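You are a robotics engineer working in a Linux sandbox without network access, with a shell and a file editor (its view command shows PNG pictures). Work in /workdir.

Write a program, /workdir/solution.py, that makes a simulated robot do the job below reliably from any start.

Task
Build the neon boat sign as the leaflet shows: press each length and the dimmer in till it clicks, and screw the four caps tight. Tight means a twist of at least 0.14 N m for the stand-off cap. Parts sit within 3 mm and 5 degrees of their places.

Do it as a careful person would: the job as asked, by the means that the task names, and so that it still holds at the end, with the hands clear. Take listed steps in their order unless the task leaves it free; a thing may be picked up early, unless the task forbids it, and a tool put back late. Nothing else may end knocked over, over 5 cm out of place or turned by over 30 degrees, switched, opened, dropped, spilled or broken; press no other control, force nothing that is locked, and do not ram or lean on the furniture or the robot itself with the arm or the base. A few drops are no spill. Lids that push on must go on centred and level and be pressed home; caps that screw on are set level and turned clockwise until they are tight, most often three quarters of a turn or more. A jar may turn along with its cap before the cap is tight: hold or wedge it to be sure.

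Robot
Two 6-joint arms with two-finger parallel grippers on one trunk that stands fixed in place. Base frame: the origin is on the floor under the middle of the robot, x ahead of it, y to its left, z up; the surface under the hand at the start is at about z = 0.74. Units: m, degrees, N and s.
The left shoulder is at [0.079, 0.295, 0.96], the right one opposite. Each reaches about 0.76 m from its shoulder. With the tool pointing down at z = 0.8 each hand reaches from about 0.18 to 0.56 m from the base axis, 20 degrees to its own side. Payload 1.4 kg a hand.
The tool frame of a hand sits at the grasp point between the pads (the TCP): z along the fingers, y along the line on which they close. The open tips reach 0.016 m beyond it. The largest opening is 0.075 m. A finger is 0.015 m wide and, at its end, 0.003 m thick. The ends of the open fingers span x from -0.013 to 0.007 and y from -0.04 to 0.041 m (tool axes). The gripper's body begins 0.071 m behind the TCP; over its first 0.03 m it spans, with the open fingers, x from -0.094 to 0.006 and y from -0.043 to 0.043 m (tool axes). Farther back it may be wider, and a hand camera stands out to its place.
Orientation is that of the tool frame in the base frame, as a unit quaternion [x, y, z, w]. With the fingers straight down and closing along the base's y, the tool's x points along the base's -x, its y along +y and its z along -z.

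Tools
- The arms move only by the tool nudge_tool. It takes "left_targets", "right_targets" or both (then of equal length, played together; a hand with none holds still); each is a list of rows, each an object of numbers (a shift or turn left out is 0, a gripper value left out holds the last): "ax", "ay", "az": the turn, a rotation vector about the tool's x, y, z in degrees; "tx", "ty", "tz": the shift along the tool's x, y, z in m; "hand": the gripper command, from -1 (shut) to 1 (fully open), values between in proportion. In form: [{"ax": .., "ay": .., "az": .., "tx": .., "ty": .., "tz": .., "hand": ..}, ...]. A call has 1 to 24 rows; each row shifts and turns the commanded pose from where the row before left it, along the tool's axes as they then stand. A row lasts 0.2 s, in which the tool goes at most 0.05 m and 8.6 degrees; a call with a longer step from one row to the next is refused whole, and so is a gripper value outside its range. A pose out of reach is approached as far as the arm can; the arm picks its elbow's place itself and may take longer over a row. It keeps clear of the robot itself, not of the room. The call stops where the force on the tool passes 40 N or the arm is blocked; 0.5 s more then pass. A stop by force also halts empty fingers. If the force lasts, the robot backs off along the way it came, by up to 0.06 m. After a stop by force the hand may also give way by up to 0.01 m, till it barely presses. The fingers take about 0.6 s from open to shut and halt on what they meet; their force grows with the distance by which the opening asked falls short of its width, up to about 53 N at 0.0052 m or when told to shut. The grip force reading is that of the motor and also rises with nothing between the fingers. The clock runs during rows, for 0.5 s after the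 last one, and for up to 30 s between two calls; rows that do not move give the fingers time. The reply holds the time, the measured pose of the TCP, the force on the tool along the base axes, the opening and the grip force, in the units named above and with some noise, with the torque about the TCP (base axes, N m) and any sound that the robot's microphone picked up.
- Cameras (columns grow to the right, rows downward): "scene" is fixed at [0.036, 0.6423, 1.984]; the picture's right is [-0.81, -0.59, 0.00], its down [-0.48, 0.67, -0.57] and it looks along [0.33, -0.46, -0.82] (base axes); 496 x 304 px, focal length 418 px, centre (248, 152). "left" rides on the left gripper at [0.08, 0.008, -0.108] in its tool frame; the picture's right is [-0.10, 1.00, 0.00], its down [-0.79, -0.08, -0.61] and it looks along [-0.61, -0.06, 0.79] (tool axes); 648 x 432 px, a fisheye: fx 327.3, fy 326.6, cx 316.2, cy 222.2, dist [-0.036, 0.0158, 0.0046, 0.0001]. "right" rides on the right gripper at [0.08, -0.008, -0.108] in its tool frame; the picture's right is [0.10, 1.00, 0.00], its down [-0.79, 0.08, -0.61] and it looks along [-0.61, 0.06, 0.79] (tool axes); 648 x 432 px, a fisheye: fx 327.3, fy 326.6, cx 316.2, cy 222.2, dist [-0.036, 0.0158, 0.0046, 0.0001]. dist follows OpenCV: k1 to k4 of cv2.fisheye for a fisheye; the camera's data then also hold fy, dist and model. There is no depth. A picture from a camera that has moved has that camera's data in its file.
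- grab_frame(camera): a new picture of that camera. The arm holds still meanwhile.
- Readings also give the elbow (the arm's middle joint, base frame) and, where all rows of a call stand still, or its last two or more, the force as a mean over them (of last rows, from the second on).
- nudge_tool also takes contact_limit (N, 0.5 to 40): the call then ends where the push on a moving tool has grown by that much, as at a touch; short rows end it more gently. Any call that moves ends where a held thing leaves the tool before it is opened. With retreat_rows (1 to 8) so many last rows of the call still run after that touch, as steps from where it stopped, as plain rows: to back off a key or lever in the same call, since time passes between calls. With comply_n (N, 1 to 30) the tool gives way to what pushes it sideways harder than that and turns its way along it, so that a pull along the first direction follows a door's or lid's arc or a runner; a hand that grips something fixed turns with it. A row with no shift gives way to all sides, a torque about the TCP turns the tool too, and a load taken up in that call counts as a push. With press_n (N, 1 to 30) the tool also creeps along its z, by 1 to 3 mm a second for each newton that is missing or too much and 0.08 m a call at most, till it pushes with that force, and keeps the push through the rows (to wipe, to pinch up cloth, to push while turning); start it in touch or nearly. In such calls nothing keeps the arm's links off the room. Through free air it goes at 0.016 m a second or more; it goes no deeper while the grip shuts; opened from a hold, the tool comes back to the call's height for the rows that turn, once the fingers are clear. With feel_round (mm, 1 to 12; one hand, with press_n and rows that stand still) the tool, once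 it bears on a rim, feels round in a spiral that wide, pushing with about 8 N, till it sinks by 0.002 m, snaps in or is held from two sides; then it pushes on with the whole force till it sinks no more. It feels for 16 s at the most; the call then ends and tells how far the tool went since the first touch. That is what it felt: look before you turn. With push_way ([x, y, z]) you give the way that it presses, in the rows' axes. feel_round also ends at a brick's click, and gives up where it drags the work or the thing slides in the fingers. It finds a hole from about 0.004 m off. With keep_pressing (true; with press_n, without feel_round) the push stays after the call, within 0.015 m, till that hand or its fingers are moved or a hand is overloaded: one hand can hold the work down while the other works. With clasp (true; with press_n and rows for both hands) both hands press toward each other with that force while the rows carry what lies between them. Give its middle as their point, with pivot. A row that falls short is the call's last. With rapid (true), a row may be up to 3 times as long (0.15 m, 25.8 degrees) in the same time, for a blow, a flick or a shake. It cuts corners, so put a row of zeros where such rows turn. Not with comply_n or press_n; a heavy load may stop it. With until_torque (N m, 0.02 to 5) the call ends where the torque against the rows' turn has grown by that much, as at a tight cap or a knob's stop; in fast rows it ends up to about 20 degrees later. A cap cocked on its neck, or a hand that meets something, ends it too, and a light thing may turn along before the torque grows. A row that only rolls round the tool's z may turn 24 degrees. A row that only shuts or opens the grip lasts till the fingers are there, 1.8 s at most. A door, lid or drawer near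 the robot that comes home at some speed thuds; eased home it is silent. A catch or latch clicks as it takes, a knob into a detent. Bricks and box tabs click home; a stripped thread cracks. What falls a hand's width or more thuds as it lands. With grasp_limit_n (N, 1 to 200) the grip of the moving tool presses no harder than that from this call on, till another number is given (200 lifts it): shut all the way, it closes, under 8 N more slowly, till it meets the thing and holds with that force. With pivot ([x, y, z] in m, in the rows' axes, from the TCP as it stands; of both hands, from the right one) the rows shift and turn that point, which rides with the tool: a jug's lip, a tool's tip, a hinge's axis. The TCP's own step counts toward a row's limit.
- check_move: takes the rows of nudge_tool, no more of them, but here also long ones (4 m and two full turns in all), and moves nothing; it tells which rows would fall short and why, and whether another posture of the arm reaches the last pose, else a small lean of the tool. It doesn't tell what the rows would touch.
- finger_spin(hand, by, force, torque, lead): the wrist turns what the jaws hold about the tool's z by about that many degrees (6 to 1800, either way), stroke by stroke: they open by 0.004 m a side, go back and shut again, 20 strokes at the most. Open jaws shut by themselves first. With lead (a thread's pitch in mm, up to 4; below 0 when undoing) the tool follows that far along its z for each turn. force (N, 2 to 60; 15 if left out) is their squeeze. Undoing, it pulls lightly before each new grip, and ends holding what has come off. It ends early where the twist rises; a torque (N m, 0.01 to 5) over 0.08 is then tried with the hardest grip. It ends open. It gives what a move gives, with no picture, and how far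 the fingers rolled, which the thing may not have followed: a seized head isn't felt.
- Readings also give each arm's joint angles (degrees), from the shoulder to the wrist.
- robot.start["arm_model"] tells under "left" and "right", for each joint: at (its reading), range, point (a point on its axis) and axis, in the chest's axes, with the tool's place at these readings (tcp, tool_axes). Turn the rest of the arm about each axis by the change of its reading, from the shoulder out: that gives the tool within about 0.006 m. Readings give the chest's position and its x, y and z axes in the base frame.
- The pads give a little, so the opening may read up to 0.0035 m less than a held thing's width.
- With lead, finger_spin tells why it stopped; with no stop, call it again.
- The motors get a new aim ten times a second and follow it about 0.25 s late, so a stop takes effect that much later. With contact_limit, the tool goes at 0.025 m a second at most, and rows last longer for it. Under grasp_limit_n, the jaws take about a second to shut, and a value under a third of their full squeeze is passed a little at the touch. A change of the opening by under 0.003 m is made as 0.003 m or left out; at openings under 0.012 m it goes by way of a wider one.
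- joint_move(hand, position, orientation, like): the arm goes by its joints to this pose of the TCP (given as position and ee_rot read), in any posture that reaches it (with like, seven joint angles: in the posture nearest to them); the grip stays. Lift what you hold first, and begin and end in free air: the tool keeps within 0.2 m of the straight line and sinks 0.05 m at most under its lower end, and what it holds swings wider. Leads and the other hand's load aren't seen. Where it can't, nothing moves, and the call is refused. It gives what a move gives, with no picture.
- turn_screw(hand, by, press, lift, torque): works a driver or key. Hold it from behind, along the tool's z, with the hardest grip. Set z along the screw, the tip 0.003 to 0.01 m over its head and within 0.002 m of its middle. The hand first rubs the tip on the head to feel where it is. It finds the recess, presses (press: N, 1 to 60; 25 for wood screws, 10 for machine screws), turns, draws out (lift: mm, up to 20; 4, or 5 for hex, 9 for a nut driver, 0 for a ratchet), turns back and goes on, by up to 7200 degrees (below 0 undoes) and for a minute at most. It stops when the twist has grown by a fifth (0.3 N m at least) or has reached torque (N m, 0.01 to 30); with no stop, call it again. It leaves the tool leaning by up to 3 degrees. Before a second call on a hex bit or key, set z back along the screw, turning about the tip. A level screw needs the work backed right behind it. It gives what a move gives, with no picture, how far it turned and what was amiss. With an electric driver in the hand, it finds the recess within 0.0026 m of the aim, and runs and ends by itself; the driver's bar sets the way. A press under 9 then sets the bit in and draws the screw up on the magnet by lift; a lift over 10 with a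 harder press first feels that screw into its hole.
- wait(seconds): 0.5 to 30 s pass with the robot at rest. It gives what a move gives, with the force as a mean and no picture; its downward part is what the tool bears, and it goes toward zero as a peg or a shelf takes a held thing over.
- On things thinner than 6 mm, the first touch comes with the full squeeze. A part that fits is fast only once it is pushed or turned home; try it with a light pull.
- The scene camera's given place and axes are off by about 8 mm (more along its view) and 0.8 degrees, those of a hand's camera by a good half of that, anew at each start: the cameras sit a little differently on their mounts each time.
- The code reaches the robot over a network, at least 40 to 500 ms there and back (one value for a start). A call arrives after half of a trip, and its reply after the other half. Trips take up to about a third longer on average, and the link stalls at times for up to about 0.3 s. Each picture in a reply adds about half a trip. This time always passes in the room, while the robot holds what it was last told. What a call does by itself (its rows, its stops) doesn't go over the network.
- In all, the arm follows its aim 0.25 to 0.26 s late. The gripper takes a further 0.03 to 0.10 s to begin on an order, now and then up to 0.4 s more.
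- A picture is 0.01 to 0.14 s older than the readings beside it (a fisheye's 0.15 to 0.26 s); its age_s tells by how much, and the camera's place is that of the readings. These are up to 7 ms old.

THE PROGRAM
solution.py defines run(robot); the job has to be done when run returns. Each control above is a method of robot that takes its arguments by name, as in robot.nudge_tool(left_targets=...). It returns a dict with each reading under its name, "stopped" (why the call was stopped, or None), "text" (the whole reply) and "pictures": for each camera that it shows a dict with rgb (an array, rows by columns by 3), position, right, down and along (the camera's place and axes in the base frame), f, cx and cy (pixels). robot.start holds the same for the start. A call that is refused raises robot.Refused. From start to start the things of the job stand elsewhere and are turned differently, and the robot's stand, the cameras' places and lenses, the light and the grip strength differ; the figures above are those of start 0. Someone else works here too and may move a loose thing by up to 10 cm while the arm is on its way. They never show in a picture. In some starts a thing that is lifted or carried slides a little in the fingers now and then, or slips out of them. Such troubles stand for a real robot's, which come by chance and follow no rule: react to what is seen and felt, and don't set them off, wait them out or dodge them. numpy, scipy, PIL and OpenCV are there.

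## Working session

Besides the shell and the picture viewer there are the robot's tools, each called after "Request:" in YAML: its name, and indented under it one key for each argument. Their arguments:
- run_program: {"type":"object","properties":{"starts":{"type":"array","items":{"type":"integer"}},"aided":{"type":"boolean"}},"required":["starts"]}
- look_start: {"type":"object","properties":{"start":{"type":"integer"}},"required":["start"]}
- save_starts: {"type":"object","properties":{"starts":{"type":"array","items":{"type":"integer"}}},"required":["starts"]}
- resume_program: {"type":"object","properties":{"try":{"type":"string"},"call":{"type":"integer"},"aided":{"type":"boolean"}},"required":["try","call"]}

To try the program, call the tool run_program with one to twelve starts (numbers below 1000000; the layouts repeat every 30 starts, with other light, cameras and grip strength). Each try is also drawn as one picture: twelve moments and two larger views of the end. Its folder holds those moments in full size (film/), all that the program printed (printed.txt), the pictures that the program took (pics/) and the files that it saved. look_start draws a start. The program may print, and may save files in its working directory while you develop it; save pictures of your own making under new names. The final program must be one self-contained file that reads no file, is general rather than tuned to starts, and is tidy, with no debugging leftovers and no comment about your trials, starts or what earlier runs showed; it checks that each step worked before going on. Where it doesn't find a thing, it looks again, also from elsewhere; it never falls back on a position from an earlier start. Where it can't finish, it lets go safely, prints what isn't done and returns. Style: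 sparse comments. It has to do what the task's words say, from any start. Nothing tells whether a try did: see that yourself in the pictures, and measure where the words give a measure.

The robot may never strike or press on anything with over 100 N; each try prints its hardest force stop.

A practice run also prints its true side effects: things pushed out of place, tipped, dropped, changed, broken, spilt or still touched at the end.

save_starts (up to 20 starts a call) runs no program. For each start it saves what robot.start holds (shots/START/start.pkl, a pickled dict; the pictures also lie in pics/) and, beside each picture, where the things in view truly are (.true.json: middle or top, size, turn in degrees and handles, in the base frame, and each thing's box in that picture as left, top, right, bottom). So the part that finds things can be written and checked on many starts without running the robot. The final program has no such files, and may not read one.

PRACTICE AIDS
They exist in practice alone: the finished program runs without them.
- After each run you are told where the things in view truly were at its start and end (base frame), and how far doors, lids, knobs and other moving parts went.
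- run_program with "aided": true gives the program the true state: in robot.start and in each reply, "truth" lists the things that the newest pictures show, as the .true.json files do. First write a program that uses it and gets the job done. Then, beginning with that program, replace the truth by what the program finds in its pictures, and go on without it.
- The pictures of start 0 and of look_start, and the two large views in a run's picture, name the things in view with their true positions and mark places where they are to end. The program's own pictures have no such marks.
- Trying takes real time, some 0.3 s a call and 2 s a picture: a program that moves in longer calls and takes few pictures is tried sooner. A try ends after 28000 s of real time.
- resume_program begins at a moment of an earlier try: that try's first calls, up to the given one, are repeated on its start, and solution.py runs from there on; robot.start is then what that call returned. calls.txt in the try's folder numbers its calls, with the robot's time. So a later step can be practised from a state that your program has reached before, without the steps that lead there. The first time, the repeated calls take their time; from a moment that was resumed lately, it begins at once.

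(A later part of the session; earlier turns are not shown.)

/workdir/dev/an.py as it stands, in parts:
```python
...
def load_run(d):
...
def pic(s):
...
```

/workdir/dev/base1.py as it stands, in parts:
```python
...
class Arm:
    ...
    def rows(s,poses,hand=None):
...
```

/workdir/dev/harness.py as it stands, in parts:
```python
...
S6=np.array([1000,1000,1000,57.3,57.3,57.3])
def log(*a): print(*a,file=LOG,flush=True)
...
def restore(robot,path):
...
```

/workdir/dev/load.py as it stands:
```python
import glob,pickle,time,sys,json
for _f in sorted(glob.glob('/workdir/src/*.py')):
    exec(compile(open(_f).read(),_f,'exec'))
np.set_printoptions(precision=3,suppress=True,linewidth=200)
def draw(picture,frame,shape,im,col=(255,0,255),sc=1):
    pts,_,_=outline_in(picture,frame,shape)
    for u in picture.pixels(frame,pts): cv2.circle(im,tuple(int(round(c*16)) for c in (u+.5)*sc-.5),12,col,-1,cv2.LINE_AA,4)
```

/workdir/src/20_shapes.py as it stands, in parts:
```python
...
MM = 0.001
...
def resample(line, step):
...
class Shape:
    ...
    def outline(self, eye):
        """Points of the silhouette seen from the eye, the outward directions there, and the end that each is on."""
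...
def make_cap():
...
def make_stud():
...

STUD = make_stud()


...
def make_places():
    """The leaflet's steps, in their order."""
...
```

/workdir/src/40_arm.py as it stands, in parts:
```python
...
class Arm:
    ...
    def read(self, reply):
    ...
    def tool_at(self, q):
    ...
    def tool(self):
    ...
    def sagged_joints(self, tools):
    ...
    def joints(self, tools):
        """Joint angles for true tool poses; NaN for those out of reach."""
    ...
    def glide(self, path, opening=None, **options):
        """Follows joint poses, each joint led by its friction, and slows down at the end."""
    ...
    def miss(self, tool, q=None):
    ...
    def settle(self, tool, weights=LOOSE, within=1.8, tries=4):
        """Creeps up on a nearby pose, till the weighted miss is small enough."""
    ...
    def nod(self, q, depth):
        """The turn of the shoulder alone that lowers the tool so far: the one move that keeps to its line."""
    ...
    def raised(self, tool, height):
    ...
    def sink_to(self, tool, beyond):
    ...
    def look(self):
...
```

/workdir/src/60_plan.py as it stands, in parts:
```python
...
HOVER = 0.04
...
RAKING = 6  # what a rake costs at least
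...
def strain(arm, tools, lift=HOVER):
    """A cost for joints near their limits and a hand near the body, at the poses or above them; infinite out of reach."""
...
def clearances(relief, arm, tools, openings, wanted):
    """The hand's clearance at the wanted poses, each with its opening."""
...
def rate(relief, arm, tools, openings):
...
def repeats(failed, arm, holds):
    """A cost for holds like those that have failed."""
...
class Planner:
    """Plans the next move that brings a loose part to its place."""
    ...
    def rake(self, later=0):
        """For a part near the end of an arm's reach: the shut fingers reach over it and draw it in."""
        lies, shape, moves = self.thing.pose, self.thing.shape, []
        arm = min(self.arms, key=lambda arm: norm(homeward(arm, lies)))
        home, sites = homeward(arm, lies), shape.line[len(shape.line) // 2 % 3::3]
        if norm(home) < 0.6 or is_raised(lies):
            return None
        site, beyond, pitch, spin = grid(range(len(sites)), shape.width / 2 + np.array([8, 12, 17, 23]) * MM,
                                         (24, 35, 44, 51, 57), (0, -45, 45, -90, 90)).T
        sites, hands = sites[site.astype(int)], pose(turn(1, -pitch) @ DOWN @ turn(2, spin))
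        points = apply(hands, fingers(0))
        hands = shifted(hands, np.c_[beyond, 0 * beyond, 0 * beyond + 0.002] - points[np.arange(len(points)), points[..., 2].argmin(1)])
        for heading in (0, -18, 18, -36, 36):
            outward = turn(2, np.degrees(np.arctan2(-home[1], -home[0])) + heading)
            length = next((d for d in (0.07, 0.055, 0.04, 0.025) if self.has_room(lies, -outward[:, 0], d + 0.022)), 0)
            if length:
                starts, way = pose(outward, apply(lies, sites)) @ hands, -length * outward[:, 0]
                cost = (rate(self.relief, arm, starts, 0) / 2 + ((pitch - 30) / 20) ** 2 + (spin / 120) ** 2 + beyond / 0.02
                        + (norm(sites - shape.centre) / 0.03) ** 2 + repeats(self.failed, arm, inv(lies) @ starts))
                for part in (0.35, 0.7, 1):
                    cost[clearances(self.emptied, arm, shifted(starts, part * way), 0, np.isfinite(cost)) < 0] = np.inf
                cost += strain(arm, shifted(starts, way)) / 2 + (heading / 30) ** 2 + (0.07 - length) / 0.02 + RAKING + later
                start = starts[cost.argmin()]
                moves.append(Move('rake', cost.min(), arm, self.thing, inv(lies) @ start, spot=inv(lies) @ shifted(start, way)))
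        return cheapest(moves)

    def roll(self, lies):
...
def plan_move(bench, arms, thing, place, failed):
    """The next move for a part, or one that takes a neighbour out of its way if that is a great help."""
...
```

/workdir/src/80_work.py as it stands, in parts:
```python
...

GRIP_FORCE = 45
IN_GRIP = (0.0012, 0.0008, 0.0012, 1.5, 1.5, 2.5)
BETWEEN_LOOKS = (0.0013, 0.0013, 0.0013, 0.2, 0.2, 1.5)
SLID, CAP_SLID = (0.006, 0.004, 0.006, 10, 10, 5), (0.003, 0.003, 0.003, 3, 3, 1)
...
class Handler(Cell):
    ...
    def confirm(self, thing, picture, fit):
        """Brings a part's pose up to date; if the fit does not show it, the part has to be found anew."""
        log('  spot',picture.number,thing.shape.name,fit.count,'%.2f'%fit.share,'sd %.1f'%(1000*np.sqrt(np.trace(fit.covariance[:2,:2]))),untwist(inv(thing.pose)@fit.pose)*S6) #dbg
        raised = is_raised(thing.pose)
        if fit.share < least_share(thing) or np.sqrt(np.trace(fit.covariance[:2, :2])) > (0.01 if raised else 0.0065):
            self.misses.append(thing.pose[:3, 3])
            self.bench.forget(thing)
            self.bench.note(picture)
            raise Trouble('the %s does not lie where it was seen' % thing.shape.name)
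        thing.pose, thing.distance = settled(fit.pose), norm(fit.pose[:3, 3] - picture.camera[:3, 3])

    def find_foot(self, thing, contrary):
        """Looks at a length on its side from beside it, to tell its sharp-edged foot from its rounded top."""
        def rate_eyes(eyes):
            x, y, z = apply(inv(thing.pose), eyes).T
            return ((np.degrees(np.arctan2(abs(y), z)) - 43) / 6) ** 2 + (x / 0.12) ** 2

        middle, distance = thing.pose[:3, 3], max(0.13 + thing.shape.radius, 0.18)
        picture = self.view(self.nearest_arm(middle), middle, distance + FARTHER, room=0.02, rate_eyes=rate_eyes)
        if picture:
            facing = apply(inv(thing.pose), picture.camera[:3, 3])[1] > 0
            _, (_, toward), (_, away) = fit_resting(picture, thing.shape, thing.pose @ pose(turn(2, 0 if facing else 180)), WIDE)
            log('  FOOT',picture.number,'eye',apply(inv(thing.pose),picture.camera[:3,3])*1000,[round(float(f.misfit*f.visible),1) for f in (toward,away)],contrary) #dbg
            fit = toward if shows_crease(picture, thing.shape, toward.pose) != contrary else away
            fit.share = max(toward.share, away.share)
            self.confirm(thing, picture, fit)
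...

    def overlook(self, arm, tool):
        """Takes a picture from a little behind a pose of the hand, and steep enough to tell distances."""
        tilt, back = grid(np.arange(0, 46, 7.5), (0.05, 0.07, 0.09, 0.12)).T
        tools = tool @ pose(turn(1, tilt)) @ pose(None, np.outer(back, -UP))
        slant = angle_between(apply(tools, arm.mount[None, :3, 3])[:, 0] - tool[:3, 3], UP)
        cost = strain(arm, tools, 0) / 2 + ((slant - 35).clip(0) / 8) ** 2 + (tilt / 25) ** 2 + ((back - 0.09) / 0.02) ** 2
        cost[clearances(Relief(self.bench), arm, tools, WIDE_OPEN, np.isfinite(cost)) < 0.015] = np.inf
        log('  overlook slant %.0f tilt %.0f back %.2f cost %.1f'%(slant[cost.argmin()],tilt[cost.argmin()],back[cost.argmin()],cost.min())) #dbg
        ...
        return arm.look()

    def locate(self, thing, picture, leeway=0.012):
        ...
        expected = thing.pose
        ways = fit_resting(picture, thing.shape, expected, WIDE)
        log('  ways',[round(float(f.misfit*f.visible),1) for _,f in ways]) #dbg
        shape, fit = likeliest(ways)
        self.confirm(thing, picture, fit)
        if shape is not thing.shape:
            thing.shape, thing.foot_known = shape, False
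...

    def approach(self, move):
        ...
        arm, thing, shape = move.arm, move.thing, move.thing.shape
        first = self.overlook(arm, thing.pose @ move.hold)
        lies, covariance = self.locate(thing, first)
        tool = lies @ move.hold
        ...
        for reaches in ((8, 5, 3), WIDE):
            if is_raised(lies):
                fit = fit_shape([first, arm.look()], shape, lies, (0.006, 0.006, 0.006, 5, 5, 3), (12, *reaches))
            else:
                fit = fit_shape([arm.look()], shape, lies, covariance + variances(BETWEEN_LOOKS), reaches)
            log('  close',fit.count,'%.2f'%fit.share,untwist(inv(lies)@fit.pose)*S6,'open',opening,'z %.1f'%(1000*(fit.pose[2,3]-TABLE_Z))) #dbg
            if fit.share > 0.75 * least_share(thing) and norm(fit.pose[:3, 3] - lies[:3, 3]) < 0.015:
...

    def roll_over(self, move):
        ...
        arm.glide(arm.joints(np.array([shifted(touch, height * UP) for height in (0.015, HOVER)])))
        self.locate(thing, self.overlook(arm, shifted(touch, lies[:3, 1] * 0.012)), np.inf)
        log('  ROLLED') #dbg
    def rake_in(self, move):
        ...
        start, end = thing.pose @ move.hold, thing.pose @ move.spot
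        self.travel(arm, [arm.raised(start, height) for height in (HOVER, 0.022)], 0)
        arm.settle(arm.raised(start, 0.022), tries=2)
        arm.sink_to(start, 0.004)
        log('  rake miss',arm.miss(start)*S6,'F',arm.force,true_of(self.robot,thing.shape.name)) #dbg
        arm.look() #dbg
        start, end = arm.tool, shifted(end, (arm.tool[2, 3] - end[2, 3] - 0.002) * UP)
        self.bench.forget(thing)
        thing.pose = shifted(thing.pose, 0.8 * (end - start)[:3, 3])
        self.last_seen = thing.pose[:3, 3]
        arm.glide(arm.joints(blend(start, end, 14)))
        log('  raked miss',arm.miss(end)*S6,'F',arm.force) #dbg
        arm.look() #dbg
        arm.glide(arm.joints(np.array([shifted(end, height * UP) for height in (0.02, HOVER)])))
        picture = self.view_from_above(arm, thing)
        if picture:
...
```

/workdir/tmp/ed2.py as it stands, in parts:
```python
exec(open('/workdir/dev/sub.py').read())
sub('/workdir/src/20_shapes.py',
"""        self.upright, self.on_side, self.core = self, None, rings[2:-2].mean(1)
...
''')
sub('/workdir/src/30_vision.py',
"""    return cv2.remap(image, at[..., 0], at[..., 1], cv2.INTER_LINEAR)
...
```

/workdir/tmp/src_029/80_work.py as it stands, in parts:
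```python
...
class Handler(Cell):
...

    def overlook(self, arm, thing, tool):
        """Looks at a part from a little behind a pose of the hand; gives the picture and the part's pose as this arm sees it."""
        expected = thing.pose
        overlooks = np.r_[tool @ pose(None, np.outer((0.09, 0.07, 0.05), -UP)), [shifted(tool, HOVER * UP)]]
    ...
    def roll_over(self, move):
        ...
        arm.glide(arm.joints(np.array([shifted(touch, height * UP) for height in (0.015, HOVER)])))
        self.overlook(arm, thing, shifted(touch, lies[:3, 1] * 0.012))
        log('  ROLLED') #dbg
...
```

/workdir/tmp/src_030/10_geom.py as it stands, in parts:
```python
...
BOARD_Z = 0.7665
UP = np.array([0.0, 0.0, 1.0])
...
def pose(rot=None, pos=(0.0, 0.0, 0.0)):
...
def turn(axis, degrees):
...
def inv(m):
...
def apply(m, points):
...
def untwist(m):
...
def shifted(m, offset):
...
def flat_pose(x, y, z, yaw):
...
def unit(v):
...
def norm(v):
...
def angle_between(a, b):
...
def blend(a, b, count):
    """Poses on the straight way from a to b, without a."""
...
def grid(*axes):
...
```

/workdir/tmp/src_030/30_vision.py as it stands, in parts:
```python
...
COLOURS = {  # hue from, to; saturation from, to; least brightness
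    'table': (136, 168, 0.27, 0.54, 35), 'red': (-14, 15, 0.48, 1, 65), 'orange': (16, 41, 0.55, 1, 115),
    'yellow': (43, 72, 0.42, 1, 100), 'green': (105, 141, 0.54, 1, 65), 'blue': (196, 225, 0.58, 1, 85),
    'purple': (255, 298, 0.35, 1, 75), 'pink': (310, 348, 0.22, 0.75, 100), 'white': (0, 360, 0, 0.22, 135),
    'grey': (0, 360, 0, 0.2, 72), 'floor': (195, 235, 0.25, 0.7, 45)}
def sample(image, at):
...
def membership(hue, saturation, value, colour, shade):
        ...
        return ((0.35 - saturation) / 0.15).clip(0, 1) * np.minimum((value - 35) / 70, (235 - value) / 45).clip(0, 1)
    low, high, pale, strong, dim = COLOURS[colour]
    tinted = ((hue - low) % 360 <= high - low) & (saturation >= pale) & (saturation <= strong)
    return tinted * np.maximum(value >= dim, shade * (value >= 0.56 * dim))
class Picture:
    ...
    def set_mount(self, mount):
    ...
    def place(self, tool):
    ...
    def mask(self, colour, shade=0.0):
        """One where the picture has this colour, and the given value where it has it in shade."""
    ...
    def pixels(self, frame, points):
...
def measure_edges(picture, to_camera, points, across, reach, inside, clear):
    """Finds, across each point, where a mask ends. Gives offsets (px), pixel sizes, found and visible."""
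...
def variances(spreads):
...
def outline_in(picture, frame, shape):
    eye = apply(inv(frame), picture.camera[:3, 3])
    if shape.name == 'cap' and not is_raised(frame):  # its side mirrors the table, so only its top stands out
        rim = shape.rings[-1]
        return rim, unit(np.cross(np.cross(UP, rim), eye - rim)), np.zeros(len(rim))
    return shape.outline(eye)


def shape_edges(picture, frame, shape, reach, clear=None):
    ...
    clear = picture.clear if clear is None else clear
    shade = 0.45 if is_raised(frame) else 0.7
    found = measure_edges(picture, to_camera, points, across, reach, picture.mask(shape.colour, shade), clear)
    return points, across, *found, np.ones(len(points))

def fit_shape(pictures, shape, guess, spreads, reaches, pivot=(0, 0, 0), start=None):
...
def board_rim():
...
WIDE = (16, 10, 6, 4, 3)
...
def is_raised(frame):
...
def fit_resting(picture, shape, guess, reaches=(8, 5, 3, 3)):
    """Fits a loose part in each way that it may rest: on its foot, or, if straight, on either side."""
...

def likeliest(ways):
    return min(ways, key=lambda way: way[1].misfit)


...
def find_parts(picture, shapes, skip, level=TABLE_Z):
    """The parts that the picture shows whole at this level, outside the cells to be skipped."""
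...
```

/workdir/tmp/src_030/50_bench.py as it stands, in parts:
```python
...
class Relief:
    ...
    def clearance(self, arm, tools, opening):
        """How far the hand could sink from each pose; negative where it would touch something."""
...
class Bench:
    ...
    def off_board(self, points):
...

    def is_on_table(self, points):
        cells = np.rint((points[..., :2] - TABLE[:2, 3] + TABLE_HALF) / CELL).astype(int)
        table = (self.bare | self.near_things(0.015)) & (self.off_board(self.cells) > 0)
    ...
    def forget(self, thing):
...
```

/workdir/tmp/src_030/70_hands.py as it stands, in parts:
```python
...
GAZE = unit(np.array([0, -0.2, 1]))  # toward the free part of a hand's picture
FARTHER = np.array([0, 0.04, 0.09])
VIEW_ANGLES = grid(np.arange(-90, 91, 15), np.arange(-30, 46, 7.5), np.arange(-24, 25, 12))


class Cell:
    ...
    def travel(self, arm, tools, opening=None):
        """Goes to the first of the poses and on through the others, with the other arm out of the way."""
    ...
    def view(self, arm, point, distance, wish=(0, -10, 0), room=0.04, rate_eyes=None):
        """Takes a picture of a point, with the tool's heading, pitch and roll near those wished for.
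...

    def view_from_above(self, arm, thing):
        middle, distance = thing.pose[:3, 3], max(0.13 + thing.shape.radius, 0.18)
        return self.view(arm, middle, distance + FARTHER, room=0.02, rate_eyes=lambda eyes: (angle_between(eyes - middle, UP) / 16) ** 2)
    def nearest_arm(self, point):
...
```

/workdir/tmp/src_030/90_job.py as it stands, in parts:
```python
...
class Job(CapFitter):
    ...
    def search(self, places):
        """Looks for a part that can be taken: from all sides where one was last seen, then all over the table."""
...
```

View /workdir/tmp/m.png

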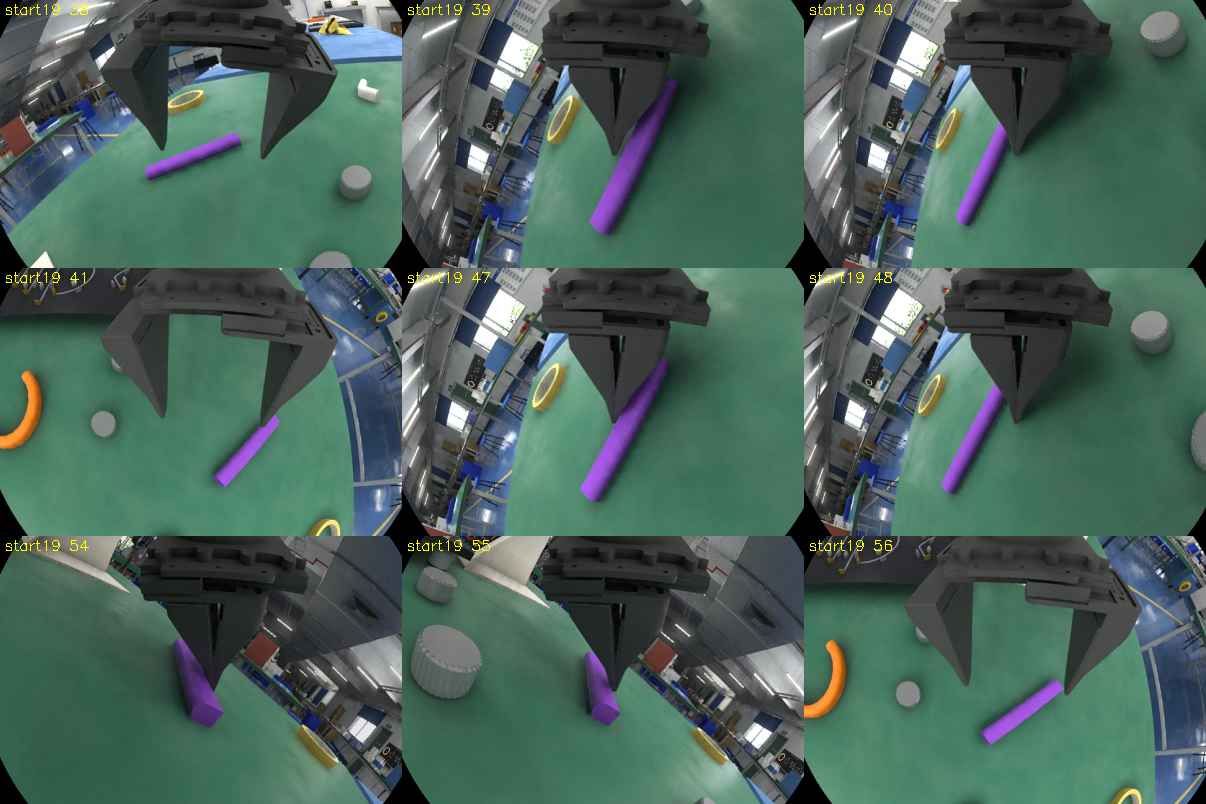

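```bash
cd /workdir; cp -r src tmp/src_031a; cat dev/sub.py; cat > tmp/dm.py <<'E'
exec(open('/workdir/dev/an.py').read())
import multiprocessing as mp
NAME=sys.argv[1]
def one(d):
    try: job,=restore(None,sorted(glob.glob(f'/workdir/runs/{d}/ck_*.pkl'),key=os.path.getmtime)[0])
    except Exception as e: return d,str(e),None
    b=job.bench;shots,_=load_run(d);fresh={p.shape.name:p.shape for p in make_places()}
    rng=np.random.default_rng(0);rows=[];ims=[]
    for th in [t for t in b.things if t.shape.name==NAME]:
      dim=fresh[NAME] if th.shape is th.shape.upright else fresh[NAME].on_side
      for n in range(24):
        p=pic(shots[n]);p.set_mount(job.arms[p.hand].mount);p.place(job.arms[p.hand].tool_at(p.q))
        at=p.pixels(th.pose,dim.points[None])
        if sample(p.clear,at).min()<.5 or norm(p.camera[:3,3]-th.pose[:3,3])>.45: continue
        if hasattr(b,'past_board'): p=b.past_board(p)
        f=find_parts(p,[dim.upright],b.off_board(b.cells)<.003)
        good=[t for t in f if norm(t.pose[:3,3]-th.pose[:3,3])<.02]
        fit=likeliest(fit_resting(p,dim,th.pose@flat_pose(*rng.normal(0,.004,2),0,rng.normal(0,3)),WIDE))[1]
        e=untwist(inv(th.pose)@fit.pose)*S6
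        rows.append((len(good),len(f)-len(good),fit.share,norm(e[:2]),abs(e[5]),e[2]))
    return d,None,np.array(rows)
ds=[os.path.basename(x) for r in sys.argv[2:] for x in sorted(glob.glob('/workdir/runs/%s_*'%r))]
allr=[]
with mp.Pool(8) as P:
  for d,err,r in P.imap(one,ds):
    if err or not len(r): print(d,err);continue
    allr.append(r);print(d,len(r),'found %.2f false %d'%(r[:,0].mean(),r[:,1].sum()),'share',np.percentile(r[:,2],[0,50]).round(2),'xy',np.percentile(r[:,3],[50,100]).round(1),'yaw',np.percentile(r[:,4],[50,100]).round(1),'z %.1f'%np.median(r[:,5]))
r=np.concatenate(allr);print('ALL',len(r),'found %.2f'%r[:,0].mean(),'share<.7 %.2f'%(r[:,2]<.7).mean(),'xy',np.percentile(r[:,3],[50,90,99]),'yaw',np.percentile(r[:,4],[50,90,99]))
E
nproc; OMP_NUM_THREADS=1 python3 tmp/dm.py dimmer 030 029 028
```

```text
def sub(f,*pairs):
    s=open(f).read()
    for a,b in zip(pairs[::2],pairs[1::2]):
        assert s.count(a)==1,(f,a,s.count(a));s=s.replace(a,b)
    open(f,'w').write(s)
2
030_start0 2 found 1.00 false 0 share [0.89 0.92] xy [0.6 1. ] yaw [0.  0.1] z -0.6
030_start11 4 found 0.75 false 0 share [0.89 0.93] xy [1.  2.3] yaw [0.6 1.4] z -0.8
030_start13 4 found 1.00 false 0 share [0.8  0.92] xy [1.5 2.4] yaw [0.1 0.2] z -0.9
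030_start14 2 found 1.00 false 0 share [0.89 0.94] xy [1.6 3.2] yaw [0. 0.] z -1.3
030_start17 4 found 0.75 false 0 share [0.8  0.92] xy [1.2 3. ] yaw [0.7 2.1] z -0.7
030_start19 3 found 1.00 false 0 share [0.86 0.91] xy [1.8 2.1] yaw [0.3 0.7] z -0.7
030_start22 5 found 1.00 false 0 share [0.84 0.86] xy [1.9 2.1] yaw [0.5 2.8] z -0.6
030_start26 7 found 0.14 false 0 share [0.16 0.5 ] xy [1.  4.4] yaw [ 0.8 29.1] z -1.1
030_start4 1 found 1.00 false 0 share [0.93 0.93] xy [0. 0.] yaw [0. 0.] z -1.1
030_start5 2 found 1.00 false 0 share [0.82 0.86] xy [1.2 2.3] yaw [0.3 0.6] z -0.4
030_start7 2 found 1.00 false 0 share [0.98 0.99] xy [0.8 1.6] yaw [1.8 3.5] z -0.5
030_start9 1 found 1.00 false 0 share [0.91 0.91] xy [0.1 0.1] yaw [0.1 0.1] z -0.6
029_start0 2 found 1.00 false 0 share [0.89 0.92] xy [0.7 1.4] yaw [0.3 0.7] z -0.6
029_start11 4 found 0.75 false 0 share [0.89 0.92] xy [0.7 2. ] yaw [0.6 1.1] z -0.9
029_start13 4 found 1.00 false 0 share [0.8  0.86] xy [1.8 2. ] yaw [0.1 1.4] z -0.9
029_start17 4 found 1.00 false 0 share [0.84 0.9 ] xy [1. 4.] yaw [0.2 0.4] z -0.8
029_start19 3 found 1.00 false 0 share [0.93 0.95] xy [1.  1.6] yaw [0.3 0.7] z -0.8
029_start21 1 found 1.00 false 0 share [0.75 0.75] xy [0. 0.] yaw [0. 0.] z 0.0
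029_start22 4 found 1.00 false 0 share [0.8  0.94] xy [1.3 2.7] yaw [0.3 1.3] z -0.6
029_start26 6 found 0.00 false 0 share [0.23 0.52] xy [2.8 3.9] yaw [ 2.2 37.5] z -1.1
029_start3 2 found 1.00 false 0 share [0.77 0.84] xy [0.8 1.6] yaw [0.1 0.2] z -0.5
029_start4 1 found 1.00 false 0 share [0.93 0.93] xy [0. 0.] yaw [0. 0.] z -1.4
029_start7 2 found 1.00 false 0 share [0.95 0.97] xy [1.  1.9] yaw [1.2 2.4] z -0.6
029_start8 1 found 1.00 false 0 share [0.93 0.93] xy [0. 0.] yaw [0. 0.] z -0.2
028_start11 4 found 0.75 false 0 share [0.91 0.92] xy [0.8 1.8] yaw [0.3 1.9] z -0.9
028_start16 4 found 1.00 false 0 share [0.89 0.97] xy [2.2 4. ] yaw [0.1 0.2] z -0.7
028_start17 4 found 0.75 false 0 share [0.66 0.91] xy [0.7 0.9] yaw [0.4 0.8] z -0.8
028_start22 5 found 1.00 false 0 share [0.77 0.89] xy [1.3 2.4] yaw [0.3 2.3] z -0.5
028_start4 1 found 1.00 false 0 share [0.93 0.93] xy [0. 0.] yaw [0. 0.] z -0.8
ALL 89 found 0.81 share<.7 0.16 xy [1.24 2.75 4.27] yaw [ 0.25  2.32 30.1 ]
```

```bash
cd /workdir; python3 - <<'E'
from dev.sub import sub
sub('/workdir/src/30_vision.py',
"""    low, high, pale, strong, dim = COLOURS[colour]
""","""    if colour == 'lit':  # the lighter, the more, which sets a top off from the sides
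        return (saturation < 0.2) * ((value - 60) / 120).clip(0, 1)
    low, high, pale, strong, dim = COLOURS[colour]
""",
"""    if shape.name == 'cap' and not is_raised(frame):  # its side mirrors the table, so only its top stands out
        rim = shape.rings[-1]
        return rim, unit(np.cross(np.cross(UP, rim), eye - rim)), np.zeros(len(rim))
    return shape.outline(eye)
""","""    if shape.name in TOPS and not is_raised(frame):  # its sides take on the table's colour, so only its top stands out
        rim, along = TOPS[shape.name]
        return rim, unit(np.cross(along, eye - rim)), np.zeros(len(rim))
    return shape.outline(eye)
""",
"""    shade = 0.45 if is_raised(frame) else 0.7
    found = measure_edges(picture, to_camera, points, across, reach, picture.mask(shape.colour, shade), clear)
""","""    colour, shade = (shape.colour, 0.45) if is_raised(frame) else ('lit' if shape.name == 'dimmer' else shape.colour, 0.7)
    found = measure_edges(picture, to_camera, points, across, reach, picture.mask(colour, shade), clear)
""")
sub('/workdir/src/20_shapes.py',
"""STUD = make_stud()
""","""def edges_of(ring):
    along = np.roll(ring, -1, 0) - ring
    return ring + along / 2, along


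STUD = make_stud()
TOPS = {'cap': edges_of(make_cap().rings[-1]),
        'dimmer': edges_of(resample(np.array([(25, 13, 15), (-25, 13, 15), (-25, -13, 15), (25, -13, 15), (25, 13, 15)]) * MM, 0.002)[:-1])}
""")
E
OMP_NUM_THREADS=1 python3 tmp/dm.py dimmer 030 029 028
```

```text
030_start0 2 found 1.00 false 0 share [0.95 0.97] xy [0.9 1.3] yaw [0.4 0.8] z -0.4
030_start11 4 found 0.75 false 2 share [1. 1.] xy [1.9 3.5] yaw [1.  1.1] z -0.6
030_start13 4 found 1.00 false 0 share [0.89 0.98] xy [1.9 2.2] yaw [0.2 0.2] z -0.6
030_start14 2 found 1.00 false 0 share [1. 1.] xy [3.1 3.4] yaw [0.3 0.4] z -0.4
030_start17 4 found 0.75 false 1 share [0.96 1.  ] xy [2.1 4.8] yaw [0.2 0.4] z -0.3
030_start19 3 found 1.00 false 0 share [1. 1.] xy [1.5 3.3] yaw [0.1 0.5] z -0.4
030_start22 5 found 1.00 false 1 share [0.88 0.93] xy [1.7 2.7] yaw [0.8 1.2] z -0.5
030_start26 7 found 0.71 false 0 share [0.57 0.88] xy [2.3 4. ] yaw [0.5 1.3] z -0.0
030_start4 1 found 1.00 false 0 share [1. 1.] xy [0.4 0.4] yaw [0.1 0.1] z -0.9
030_start5 2 found 1.00 false 0 share [1. 1.] xy [0.9 1.1] yaw [0.7 0.7] z 0.0
030_start7 2 found 1.00 false 0 share [1. 1.] xy [1.2 1.4] yaw [0.4 0.7] z 0.1
030_start9 1 found 1.00 false 0 share [1. 1.] xy [0.3 0.3] yaw [0.3 0.3] z -0.7
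029_start0 2 found 1.00 false 0 share [1. 1.] xy [0.9 1.2] yaw [0.2 0.3] z -1.0
029_start11 4 found 0.75 false 1 share [1. 1.] xy [1.8 1.9] yaw [0.6 0.7] z -0.5
029_start13 4 found 1.00 false 0 share [0.91 0.96] xy [1.8 2.9] yaw [0.2 0.4] z -0.5
029_start17 4 found 1.00 false 1 share [0.96 1.  ] xy [2.  5.6] yaw [0.1 0.4] z -0.5
029_start19 3 found 1.00 false 0 share [1. 1.] xy [2. 2.] yaw [0.3 0.3] z -0.2
029_start21 1 found 1.00 false 0 share [1. 1.] xy [1.4 1.4] yaw [0.1 0.1] z 0.3
029_start22 4 found 1.00 false 0 share [0.87 0.97] xy [1.  2.1] yaw [0.7 1.2] z -0.4
029_start26 6 found 0.67 false 0 share [0.57 0.88] xy [4.2 7.5] yaw [1.2 2.8] z -0.1
029_start3 2 found 1.00 false 2 share [1. 1.] xy [1.8 2. ] yaw [0.3 0.4] z 0.3
029_start4 1 found 1.00 false 0 share [1. 1.] xy [0.4 0.4] yaw [0.3 0.3] z -1.2
029_start7 2 found 1.00 false 0 share [1. 1.] xy [1.5 1.5] yaw [0.2 0.3] z 0.0
029_start8 1 found 1.00 false 0 share [1. 1.] xy [1.5 1.5] yaw [0.1 0.1] z -0.5
028_start11 4 found 0.75 false 1 share [1. 1.] xy [1.7 1.9] yaw [0.4 0.7] z -0.3
028_start16 4 found 1.00 false 2 share [0.97 1.  ] xy [2.4 4.9] yaw [0.3 0.8] z -0.2
028_start17 4 found 0.75 false 1 share [0.96 0.98] xy [1.5 3.6] yaw [0.3 0.7] z -0.3
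028_start22 5 found 1.00 false 0 share [0.84 0.95] xy [1.3 1.8] yaw [0.8 1. ] z -0.8
028_start4 1 found 1.00 false 0 share [1. 1.] xy [0.4 0.4] yaw [0.4 0.4] z -0.5
ALL 89 found 0.90 share<.7 0.02 xy [1.63 3.64 5.8 ] yaw [0.38 1.11 1.93]
```

```bash
cd /workdir; python3 - <<'E'
from dev.sub import sub
sub('/workdir/src/30_vision.py',
"""        rim, along = TOPS[shape.name]
        return rim, unit(np.cross(along, eye - rim)), np.zeros(len(rim))
""","""        rim, along = TOPS[shape.name]
        return rim, unit(np.cross(along, eye - rim)), np.select([rim[:, 0] < -0.0245, rim[:, 0] > 0.0245], [1, 2])
""")
sub('/workdir/src/50_bench.py',
"""    def is_on_table(self, points):
""","""    def hidden(self, eyes, thing):
        \"\"\"The share of a part on the table that the board hides from each eye.\"\"\"
        points = apply(thing.pose, thing.shape.points[::11])
        rays = eyes[:, None] - points
        crossings = points + rays * ((BOARD_Z - points[:, 2]) / rays[..., 2].clip(0.01))[..., None]
        return (self.off_board(crossings) < 0.005).mean(1) * (not is_raised(thing.pose))

    def past_board(self, picture):
        \"\"\"The picture, less what the board hides of the table.\"\"\"
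        rest = copy.copy(picture)
        rest.clear = cv2.fillConvexPoly(picture.clear.copy(), cv2.convexHull(picture.pixels(self.board, board_rim()[0]).astype(np.int32)), 0)
        return rest

    def is_on_table(self, points):
""")
E
OMP_NUM_THREADS=1 python3 tmp/dm.py dimmer 030 029 028 | grep -v "found 1.00 false 0"; for n in "deck line" horizon; do  OMP_NUM_THREADS=1 python3 tmp/dm.py "$n" 030 029 026 | grep -E "start(9|21|28) |ALL"; done
```

```text
030_start11 4 found 0.75 false 0 share [1. 1.] xy [1.9 3.5] yaw [1.  1.1] z -0.6
030_start17 4 found 0.75 false 0 share [0.96 1.  ] xy [2.1 4.8] yaw [0.2 0.4] z -0.3
030_start26 7 found 0.43 false 0 share [0.72 0.85] xy [3.1 4. ] yaw [1.2 2.1] z -0.5
029_start11 4 found 0.75 false 0 share [1. 1.] xy [1.8 1.9] yaw [0.6 0.7] z -0.5
029_start26 6 found 0.50 false 0 share [0.46 0.87] xy [ 5.2 41.8] yaw [1.5 2.8] z -1.0
028_start11 4 found 0.75 false 0 share [1. 1.] xy [1.7 1.9] yaw [0.4 0.7] z -0.3
028_start17 4 found 0.75 false 0 share [0.96 0.98] xy [1.5 3.6] yaw [0.3 0.7] z -0.3
ALL 89 found 0.87 share<.7 0.01 xy [ 1.63  3.92 10.01] yaw [0.38 1.2  2.8 ]
030_start9 6 found 0.50 false 0 share [0.98 1.  ] xy [1.2 2.7] yaw [0.8 0.9] z -0.2
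029_start21 3 found 0.67 false 0 share [0.97 0.97] xy [0.7 1.1] yaw [0.5 0.6] z -1.4
030_start9 2 found 1.00 false 0 share [0.99 0.99] xy [2.1 4.2] yaw [ 90.  179.9] z 0.7
029_start21 1 found 1.00 false 0 share [1. 1.] xy [0. 0.] yaw [0. 0.] z -1.8multiprocessing.pool.RemoteTraceback: 
"""
Traceback (most recent call last):
  File "/workdir/tmp/dm.py", line 7, in one
    b=job.bench;shots,_=load_run(d);fresh={p.shape.name:p.shape for p in make_places()}
                        ~~~~~~~~^^^
  File "<string>", line 5, in load_run
FileNotFoundError: [Errno 2] No such file or directory: '/workdir/runs/026_start0/calls.pkl'
"""

The above exception was the direct cause of the following exception:

Traceback (most recent call last):
  File "/workdir/tmp/dm.py", line 25, in <module>
    for d,err,r in P.imap(one,ds):
                   ~~~~~~^^^^^^^^
FileNotFoundError: [Errno 2] No such file or directory: '/workdir/runs/026_start0/calls.pkl'
multiprocessing.pool.RemoteTraceback: 
"""
Traceback (most recent call last):
  File "/workdir/tmp/dm.py", line 7, in one
    b=job.bench;shots,_=load_run(d);fresh={p.shape.name:p.shape for p in make_places()}
                        ~~~~~~~~^^^
  File "<string>", line 5, in load_run
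FileNotFoundError: [Errno 2] No such file or directory: '/workdir/runs/026_start0/calls.pkl'
"""

The above exception was the direct cause of the following exception:

Traceback (most recent call last):
  File "/workdir/tmp/dm.py", line 25, in <module>
    for d,err,r in P.imap(one,ds):
                   ~~~~~~^^^^^^^^
FileNotFoundError: [Errno 2] No such file or directory: '/workdir/runs/026_start0/calls.pkl'
```

```bash
cd /workdir; python3 - <<'E'
import glob,re,collections,numpy as np
W=collections.defaultdict(list)
for f in sorted(glob.glob('/workdir/runs/0[23][06789]_*/log.txt')):
    cur=None
    for l in open(f):
        if l.startswith('MOVE'):
            m=re.match(r'MOVE (.*?) (left|right) cost \S+ (\w+)',l);cur=(m[1],m[3])
        elif l.startswith('  hold') and cur:
            W[cur].append(float(re.search(r'w (\S+)',l)[1]));cur=None
for k in sorted(W): print(k,len(W[k]),np.round(np.percentile(W[k],[0,10,50,90,100]),1))
E
grep -h -A2 "^  ways \[.*,.*," runs/0{28,29,30}_*/log.txt | grep -B2 "another side" | grep -v "^--" | cut -c1-150 | head -70
```

```text
('cap', 'seat') 35 [23.4 23.5 23.8 24.  24.1]
('deck line', 'carry') 14 [10.5 10.6 13.7 14.  14.1]
('deck line', 'seat') 24 [10.4 10.4 10.6 10.6 10.8]
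('dimmer', 'carry') 4 [25.1 25.1 25.1 25.2 25.2]
('dimmer', 'seat') 14 [25.1 25.2 25.2 25.5 25.5]
('gull', 'carry') 7 [10.4 10.5 10.5 10.7 10.9]
('gull', 'seat') 26 [10.2 10.4 10.5 10.6 10.9]
('horizon', 'carry') 9 [13.6 13.6 13.8 13.8 14. ]
('horizon', 'seat') 14 [10.5 10.5 10.6 10.6 10.6]
('hull', 'carry') 8 [6.9 7.  7.2 7.3 7.3]
('hull', 'seat') 15 [6.8 6.8 7.  7.1 7.2]
('jib', 'carry') 8 [6.6 6.7 7.  7.2 7.2]
('jib', 'seat') 21 [6.6 6.8 7.  7.  7.2]
('long gleam', 'carry') 14 [10.4 13.5 13.7 14.2 14.3]
('long gleam', 'seat') 14 [10.4 10.5 10.6 10.6 10.7]
('mainsail', 'carry') 6 [6.6 6.7 6.8 7.  7. ]
('mainsail', 'seat') 16 [6.6 6.8 7.  7.2 7.2]
('mast', 'carry') 5 [10.6 11.8 13.8 14.2 14.3]
('mast', 'seat') 13 [10.4 10.4 10.5 10.6 10.6]
('pennant', 'carry') 17 [10.5 10.7 13.7 14.  14.6]
('pennant', 'seat') 34 [10.  10.4 10.5 10.6 10.7]
('short gleam', 'carry') 4 [13.6 13.6 13.7 13.8 13.8]
('short gleam', 'seat') 16 [10.5 10.5 10.6 10.6 10.6]
('sun', 'carry') 5 [11.1 11.5 12.  12.2 12.3]
('sun', 'seat') 14 [12.  12.1 12.2 12.3 12.4]
('wave', 'carry') 62 [7.1 7.3 7.5 7.6 8.3]
('wave', 'seat') 33 [6.8 6.8 7.3 7.6 8.4]
  ways [48.0, 12.3, 14.4]
  spot 97 long gleam 49 0.96 sd 0.8 [ -1.44 -13.62  -1.81   0.02   0.04   0.03]
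TROUBLE the long gleam rests on another side than expected 
  ways [184.9, 9.4, 180.1]
  spot 103 long gleam 50 0.98 sd 0.7 [  0.24 -16.93  -1.54   0.    -0.02   0.65]
TROUBLE the long gleam rests on another side than expected 
  ways [51.1, 4.3, 6.8]
  spot 64 short gleam 35 1.00 sd 0.9 [ -0.09 -12.67  -1.3    0.     0.01  -1.16]
TROUBLE the short gleam rests on another side than expected 
  ways [24.0, 6.8, 11.7]
  spot 68 short gleam 35 1.00 sd 1.0 [ -0.42 -12.46   0.4   -0.01   0.     0.1 ]
TROUBLE the short gleam rests on another side than expected 
  ways [53.5, 6.2, 3.2]
  spot 32 pennant 33 1.00 sd 0.9 [   0.05  -13.42    0.08   -0.01    0.   -179.79]
TROUBLE the pennant rests on another side than expected 
  ways [8.6, 11.8, 7.4]
  spot 73 pennant 31 0.97 sd 3.1 [  -2.27   -1.37    1.83    6.66    2.28 -178.08]
TROUBLE the pennant rests on another side than expected 
  ways [55.4, 4.6, 4.3]
  spot 74 short gleam 35 1.00 sd 0.9 [  -1.09  -11.6    -0.13    0.01    0.01 -179.9 ]
TROUBLE the short gleam rests on another side than expected 
  ways [49.6, 5.1, 10.6]
  spot 55 short gleam 35 1.00 sd 1.4 [  0.83 -13.95  -0.01  -0.    -0.    -0.11]
TROUBLE the short gleam rests on another side than expected 
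  ways [55.0, 6.8, 3.5]
  spot 47 pennant 33 1.00 sd 0.9 [   0.24  -12.52    0.14   -0.01    0.01 -179.83]
TROUBLE the pennant rests on another side than expected 
  ways [100.0, 3.6, 2.2]
  spot 50 long gleam 48 1.00 sd 0.3 [ -0.29 -12.01  -0.03  -0.01  -0.01 179.93]
TROUBLE the long gleam rests on another side than expected 
  ways [87.5, 10.1, 16.3]
  spot 57 horizon 70 0.99 sd 0.6 [  0.22 -13.61  -2.06  -0.03   0.12  -0.08]
TROUBLE the horizon rests on another side than expected 
  ways [72.1, 9.9, 6.0]
  spot 69 short gleam 34 0.97 sd 0.9 [   0.58  -14.28    0.05   -0.01    0.01 -178.15]
TROUBLE the short gleam rests on another side than expected 
```

```bash
cd /workdir; python3 - <<'E'
from dev.sub import sub
sub('/workdir/src/50_bench.py',
"""    def past_board(self, picture):
        \"\"\"The picture, less what the board hides of the table.\"\"\"
        rest = copy.copy(picture)
        rest.clear = cv2.fillConvexPoly(picture.clear.copy(), cv2.convexHull(picture.pixels(self.board, board_rim()[0]).astype(np.int32)), 0)
        return rest
""","""    def past_board(self, picture, thing):
        \"\"\"The picture, less the board if that may hide some of the part.\"\"\"
        rest = copy.copy(picture)
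        if self.hidden(picture.camera[None, :3, 3], thing).any():
            rim = picture.pixels(self.board, board_rim()[0]).astype(np.int32)
            rest.clear = cv2.fillConvexPoly(picture.clear.copy(), cv2.convexHull(rim), 0)
        return rest
""")
sub('/workdir/src/70_hands.py',
"""        middle, distance = thing.pose[:3, 3], max(0.13 + thing.shape.radius, 0.18)
        return self.view(arm, middle, distance + FARTHER, room=0.02, rate_eyes=lambda eyes: (angle_between(eyes - middle, UP) / 16) ** 2)
""","""        return self.view_part(arm, thing, lambda eyes: (angle_between(eyes - thing.pose[:3, 3], UP) / 16) ** 2)
""",
"""    def view_from_above(self, arm, thing):
""","""    def view_part(self, arm, thing, rate_eyes):
        return self.view(arm, thing.pose[:3, 3], max(0.13 + thing.shape.radius, 0.18) + FARTHER, room=0.02,
                         rate_eyes=lambda eyes: rate_eyes(eyes) + HIDDEN * self.bench.hidden(eyes, thing))

    def view_from_above(self, arm, thing):
""",
"""FARTHER = np.array([0, 0.04, 0.09])
""","""FARTHER = np.array([0, 0.04, 0.09])
HIDDEN = 12  # the cost of a view in which the board hides a part
""")
sub('/workdir/src/80_work.py',
"""        middle, distance = thing.pose[:3, 3], max(0.13 + thing.shape.radius, 0.18)
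        picture = self.view(self.nearest_arm(middle), middle, distance + FARTHER, room=0.02, rate_eyes=rate_eyes)
        if picture:
            facing = apply(inv(thing.pose), picture.camera[:3, 3])[1] > 0
            _, (_, toward), (_, away) = fit_resting(picture, thing.shape, thing.pose @ pose(turn(2, 0 if facing else 180)), WIDE)
""","""        picture = self.view_part(self.nearest_arm(thing.pose[:3, 3]), thing, rate_eyes)
        if picture:
            facing = thing.pose @ pose(turn(2, 0 if apply(inv(thing.pose), picture.camera[:3, 3])[1] > 0 else 180))
            _, (_, toward), (_, away) = fit_resting(self.bench.past_board(picture, thing), thing.shape, facing, WIDE)
""",
"""    def overlook(self, arm, tool):
        \"\"\"Takes a picture from a little behind a pose of the hand, and steep enough to tell distances.\"\"\"
""","""    def overlook(self, arm, thing, tool):
        \"\"\"Takes a picture of a part from a little behind a pose of the hand, and steep enough to tell distances.\"\"\"
""",
"""        slant = angle_between(apply(tools, arm.mount[None, :3, 3])[:, 0] - tool[:3, 3], UP)
        cost = strain(arm, tools, 0) / 2 + ((slant - 35).clip(0) / 8) ** 2 + (tilt / 25) ** 2 + ((back - 0.09) / 0.02) ** 2
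""","""        eyes = (tools @ arm.mount)[:, :3, 3]
        slant = angle_between(eyes - tool[:3, 3], UP)
        cost = (strain(arm, tools, 0) / 2 + ((slant - 35).clip(0) / 8) ** 2 + (tilt / 25) ** 2 + ((back - 0.09) / 0.02) ** 2
                + HIDDEN * self.bench.hidden(eyes, thing))
""",
"""        ways = fit_resting(picture, thing.shape, expected, WIDE)
""","""        ways = fit_resting(self.bench.past_board(picture, thing), thing.shape, expected, WIDE)
""",
"""        shape, fit = likeliest(ways)
        self.confirm(thing, picture, fit)
""","""        shape, fit = likeliest(ways, thing.shape)
        self.confirm(thing, picture, fit)
""",
"""        first = self.overlook(arm, thing.pose @ move.hold)
""","""        first = self.overlook(arm, thing, thing.pose @ move.hold)
""",
"""            if is_raised(lies):
                fit = fit_shape([first, arm.look()], shape, lies, (0.006, 0.006, 0.006, 5, 5, 3), (12, *reaches))
            else:
                fit = fit_shape([arm.look()], shape, lies, covariance + variances(BETWEEN_LOOKS), reaches)
""","""            second = self.bench.past_board(arm.look(), thing)
            if is_raised(lies):
                fit = fit_shape([first, second], shape, lies, (0.006, 0.006, 0.006, 5, 5, 3), (12, *reaches))
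            else:
                fit = fit_shape([second], shape, lies, covariance + variances(BETWEEN_LOOKS), reaches)
""",
"""self.overlook(arm, shifted(touch, lies[:3, 1] * 0.012))""","""self.overlook(arm, thing, shifted(touch, lies[:3, 1] * 0.012))""",
"""        self.travel(arm, [arm.raised(start, height) for height in (HOVER, 0.022)], 0)
        arm.settle(arm.raised(start, 0.022), tries=2)
        arm.sink_to(start, 0.004)
""","""        self.travel(arm, [arm.raised(start, height) for height in (HOVER + 0.01, 0.025)], 0)
        arm.sink_to(start, RAKE_DEPTH)
""",
"""        start, end = arm.tool, shifted(end, (arm.tool[2, 3] - end[2, 3] - 0.002) * UP)
        self.bench.forget(thing)
        thing.pose = shifted(thing.pose, 0.8 * (end - start)[:3, 3])
        self.last_seen = thing.pose[:3, 3]
        arm.glide(arm.joints(blend(start, end, 14)))
        log('  raked miss',arm.miss(end)*S6,'F',arm.force) #dbg
        arm.look() #dbg
        arm.glide(arm.joints(np.array([shifted(end, height * UP) for height in (0.02, HOVER)])))
""","""        self.bench.forget(thing)
        thing.pose = shifted(thing.pose, 0.6 * (end - start)[:3, 3])
        self.last_seen = thing.pose[:3, 3]
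        pressed = arm.joints(blend(start, end, 14)) + arm.nod(arm.q, RAKE_DEPTH)
        arm.glide(np.r_[pressed, arm.joints(np.array([shifted(end, height * UP) for height in (0, 0.02, HOVER)]))])
""",
"""GRIP_FORCE = 45
""","""GRIP_FORCE = 45
RAKE_DEPTH = 0.022  # aimed so far below the table, the soft arm bears on it with a few newtons
""")
sub('/workdir/src/30_vision.py',
"""def likeliest(ways):
    return min(ways, key=lambda way: way[1].misfit)
""","""def likeliest(ways, expected=None):
    return min(ways, key=lambda way: way[1].misfit * (0.55 if way[0] is expected else 1))
""")
sub('/workdir/src/60_plan.py',
"""        site, beyond, pitch, spin = grid(range(len(sites)), shape.width / 2 + np.array([8, 12, 17, 23]) * MM,
                                         (24, 35, 44, 51, 57), (0, -45, 45, -90, 90)).T
""","""        site, beyond, pitch, spin = grid(range(len(sites)), shape.width / 2 + np.array([4, 8, 12, 17, 23]) * MM,
                                         (24, 35, 44, 51, 57), (0, -45, 45, -70, 70, -90, 90)).T
""",
"""                cost = (rate(self.relief, arm, starts, 0) / 2 + ((pitch - 30) / 20) ** 2 + (spin / 120) ** 2 + beyond / 0.02
                        + (norm(sites - shape.centre) / 0.03) ** 2 + repeats(self.failed, arm, inv(lies) @ starts))
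                for part in (0.35, 0.7, 1):
                    cost[clearances(self.emptied, arm, shifted(starts, part * way), 0, np.isfinite(cost)) < 0] = np.inf
                cost += strain(arm, shifted(starts, way)) / 2 + (heading / 30) ** 2 + (0.07 - length) / 0.02 + RAKING + later
""","""                cost = (strain(arm, starts) + strain(arm, shifted(starts, way))) / 2 + repeats(self.failed, arm, inv(lies) @ starts)
                for part in (0, 0.35, 0.7, 1):
                    cost[clearances(self.emptied, arm, shifted(starts, part * way), 0, np.isfinite(cost)) < 0] = np.inf
                propped = -clearances(self.relief, arm, starts, 0, np.isfinite(cost)).clip(None, 0)  # on the part, short of the table
                cost += (np.where(propped < shape.height - 0.002, (propped / 0.005) ** 2, np.inf) + ((pitch - 30) / 20) ** 2
                         + (spin / 120) ** 2 + beyond / 0.02 + (norm(sites - shape.centre) / 0.03) ** 2
                         + (heading / 30) ** 2 + (0.07 - length) / 0.02 + RAKING + later)
""")
E
cat > tmp/np4.py <<'E'
exec(open('/workdir/dev/an.py').read())
for ck,name in (('030_start22/ck_c55','pennant'),('030_start19/ck_c102','horizon'),('030_start19/ck_c141','horizon'),('030_start26/ck_c53','long gleam'),('030_start26/ck_c139','dimmer')):
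    job,=restore(None,f'/workdir/runs/{ck}.pkl');b=job.bench
    place=[p for p in b.places if p.shape.name==name][0];th=[t for t in b.things if t.shape.name==name]
    if not th: continue
    th=th[0];arms=list(job.arms.values());t0=time.time();pl=Planner(b,arms,th,place,[])
    for m in (pl.rake(),plan_move(b,arms,th,place,[])):
        if m:
            a=th.pose@m.hold;print(ck,name,m.kind,m.thing.shape.name,'cost %.1f'%m.cost,m.arm.sagged_joints(a).round(0),'tip',apply(m.hold,(0,0,.016))*1000,'tilt %.0f'%angle_between(a[:3,2],-UP),'propped %.1f'%(1000*pl.relief.clearance(m.arm,a,0)),'way',None if m.kind!='rake' else (th.pose@m.spot-a)[:2,3],'%.1fs'%(time.time()-t0))
        else: print(ck,None)
E
python3 tmp/np4.py
```

```text
030_start22/ck_c55 None
030_start22/ck_c55 pennant carry long gleam cost 4.6 [ -6.  nan  nan  nan -30. 131.] tip [-20.4    0.     6.11] tilt 37 propped -223.3 way None 5.6s
030_start19/ck_c141 horizon rake horizon cost 9.2 [-13.  80. -49.   4.  -2. -40.] tip [-3.4  18.01  7.  ] tilt 51 propped -3.6 way [-0.07  0.02] 3.1s
030_start19/ck_c141 horizon rake horizon cost 9.2 [-13.  80. -49.   4.  -2. -40.] tip [-3.4  18.01  7.  ] tilt 51 propped -3.6 way [-0.07  0.02] 3.1s
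030_start26/ck_c53 long gleam rake long gleam cost 8.3 [ -8.  80. -50.  19.   3.  67.] tip [ -4.33 -23.06   5.28] tilt 44 propped -0.9 way [-0.07  0.  ] 5.6s
030_start26/ck_c53 long gleam rake long gleam cost 8.3 [ -8.  80. -50.  19.   3.  67.] tip [ -4.33 -23.06   5.28] tilt 44 propped -0.9 way [-0.07  0.  ] 5.6s
030_start26/ck_c139 dimmer rake dimmer cost 19.5 [-17.  77. -43.  16. -31.  74.] tip [ -4.49 -17.22   7.  ] tilt 51 propped -12.3 way [-0.01  0.02] 1.6s
030_start26/ck_c139 dimmer carry dimmer cost 10.9 [-23.  77. -51.  26.   4. -15.] tip [ 0.15  3.64 11.28] tilt 41 propped -15.2 way None 1.6s
```

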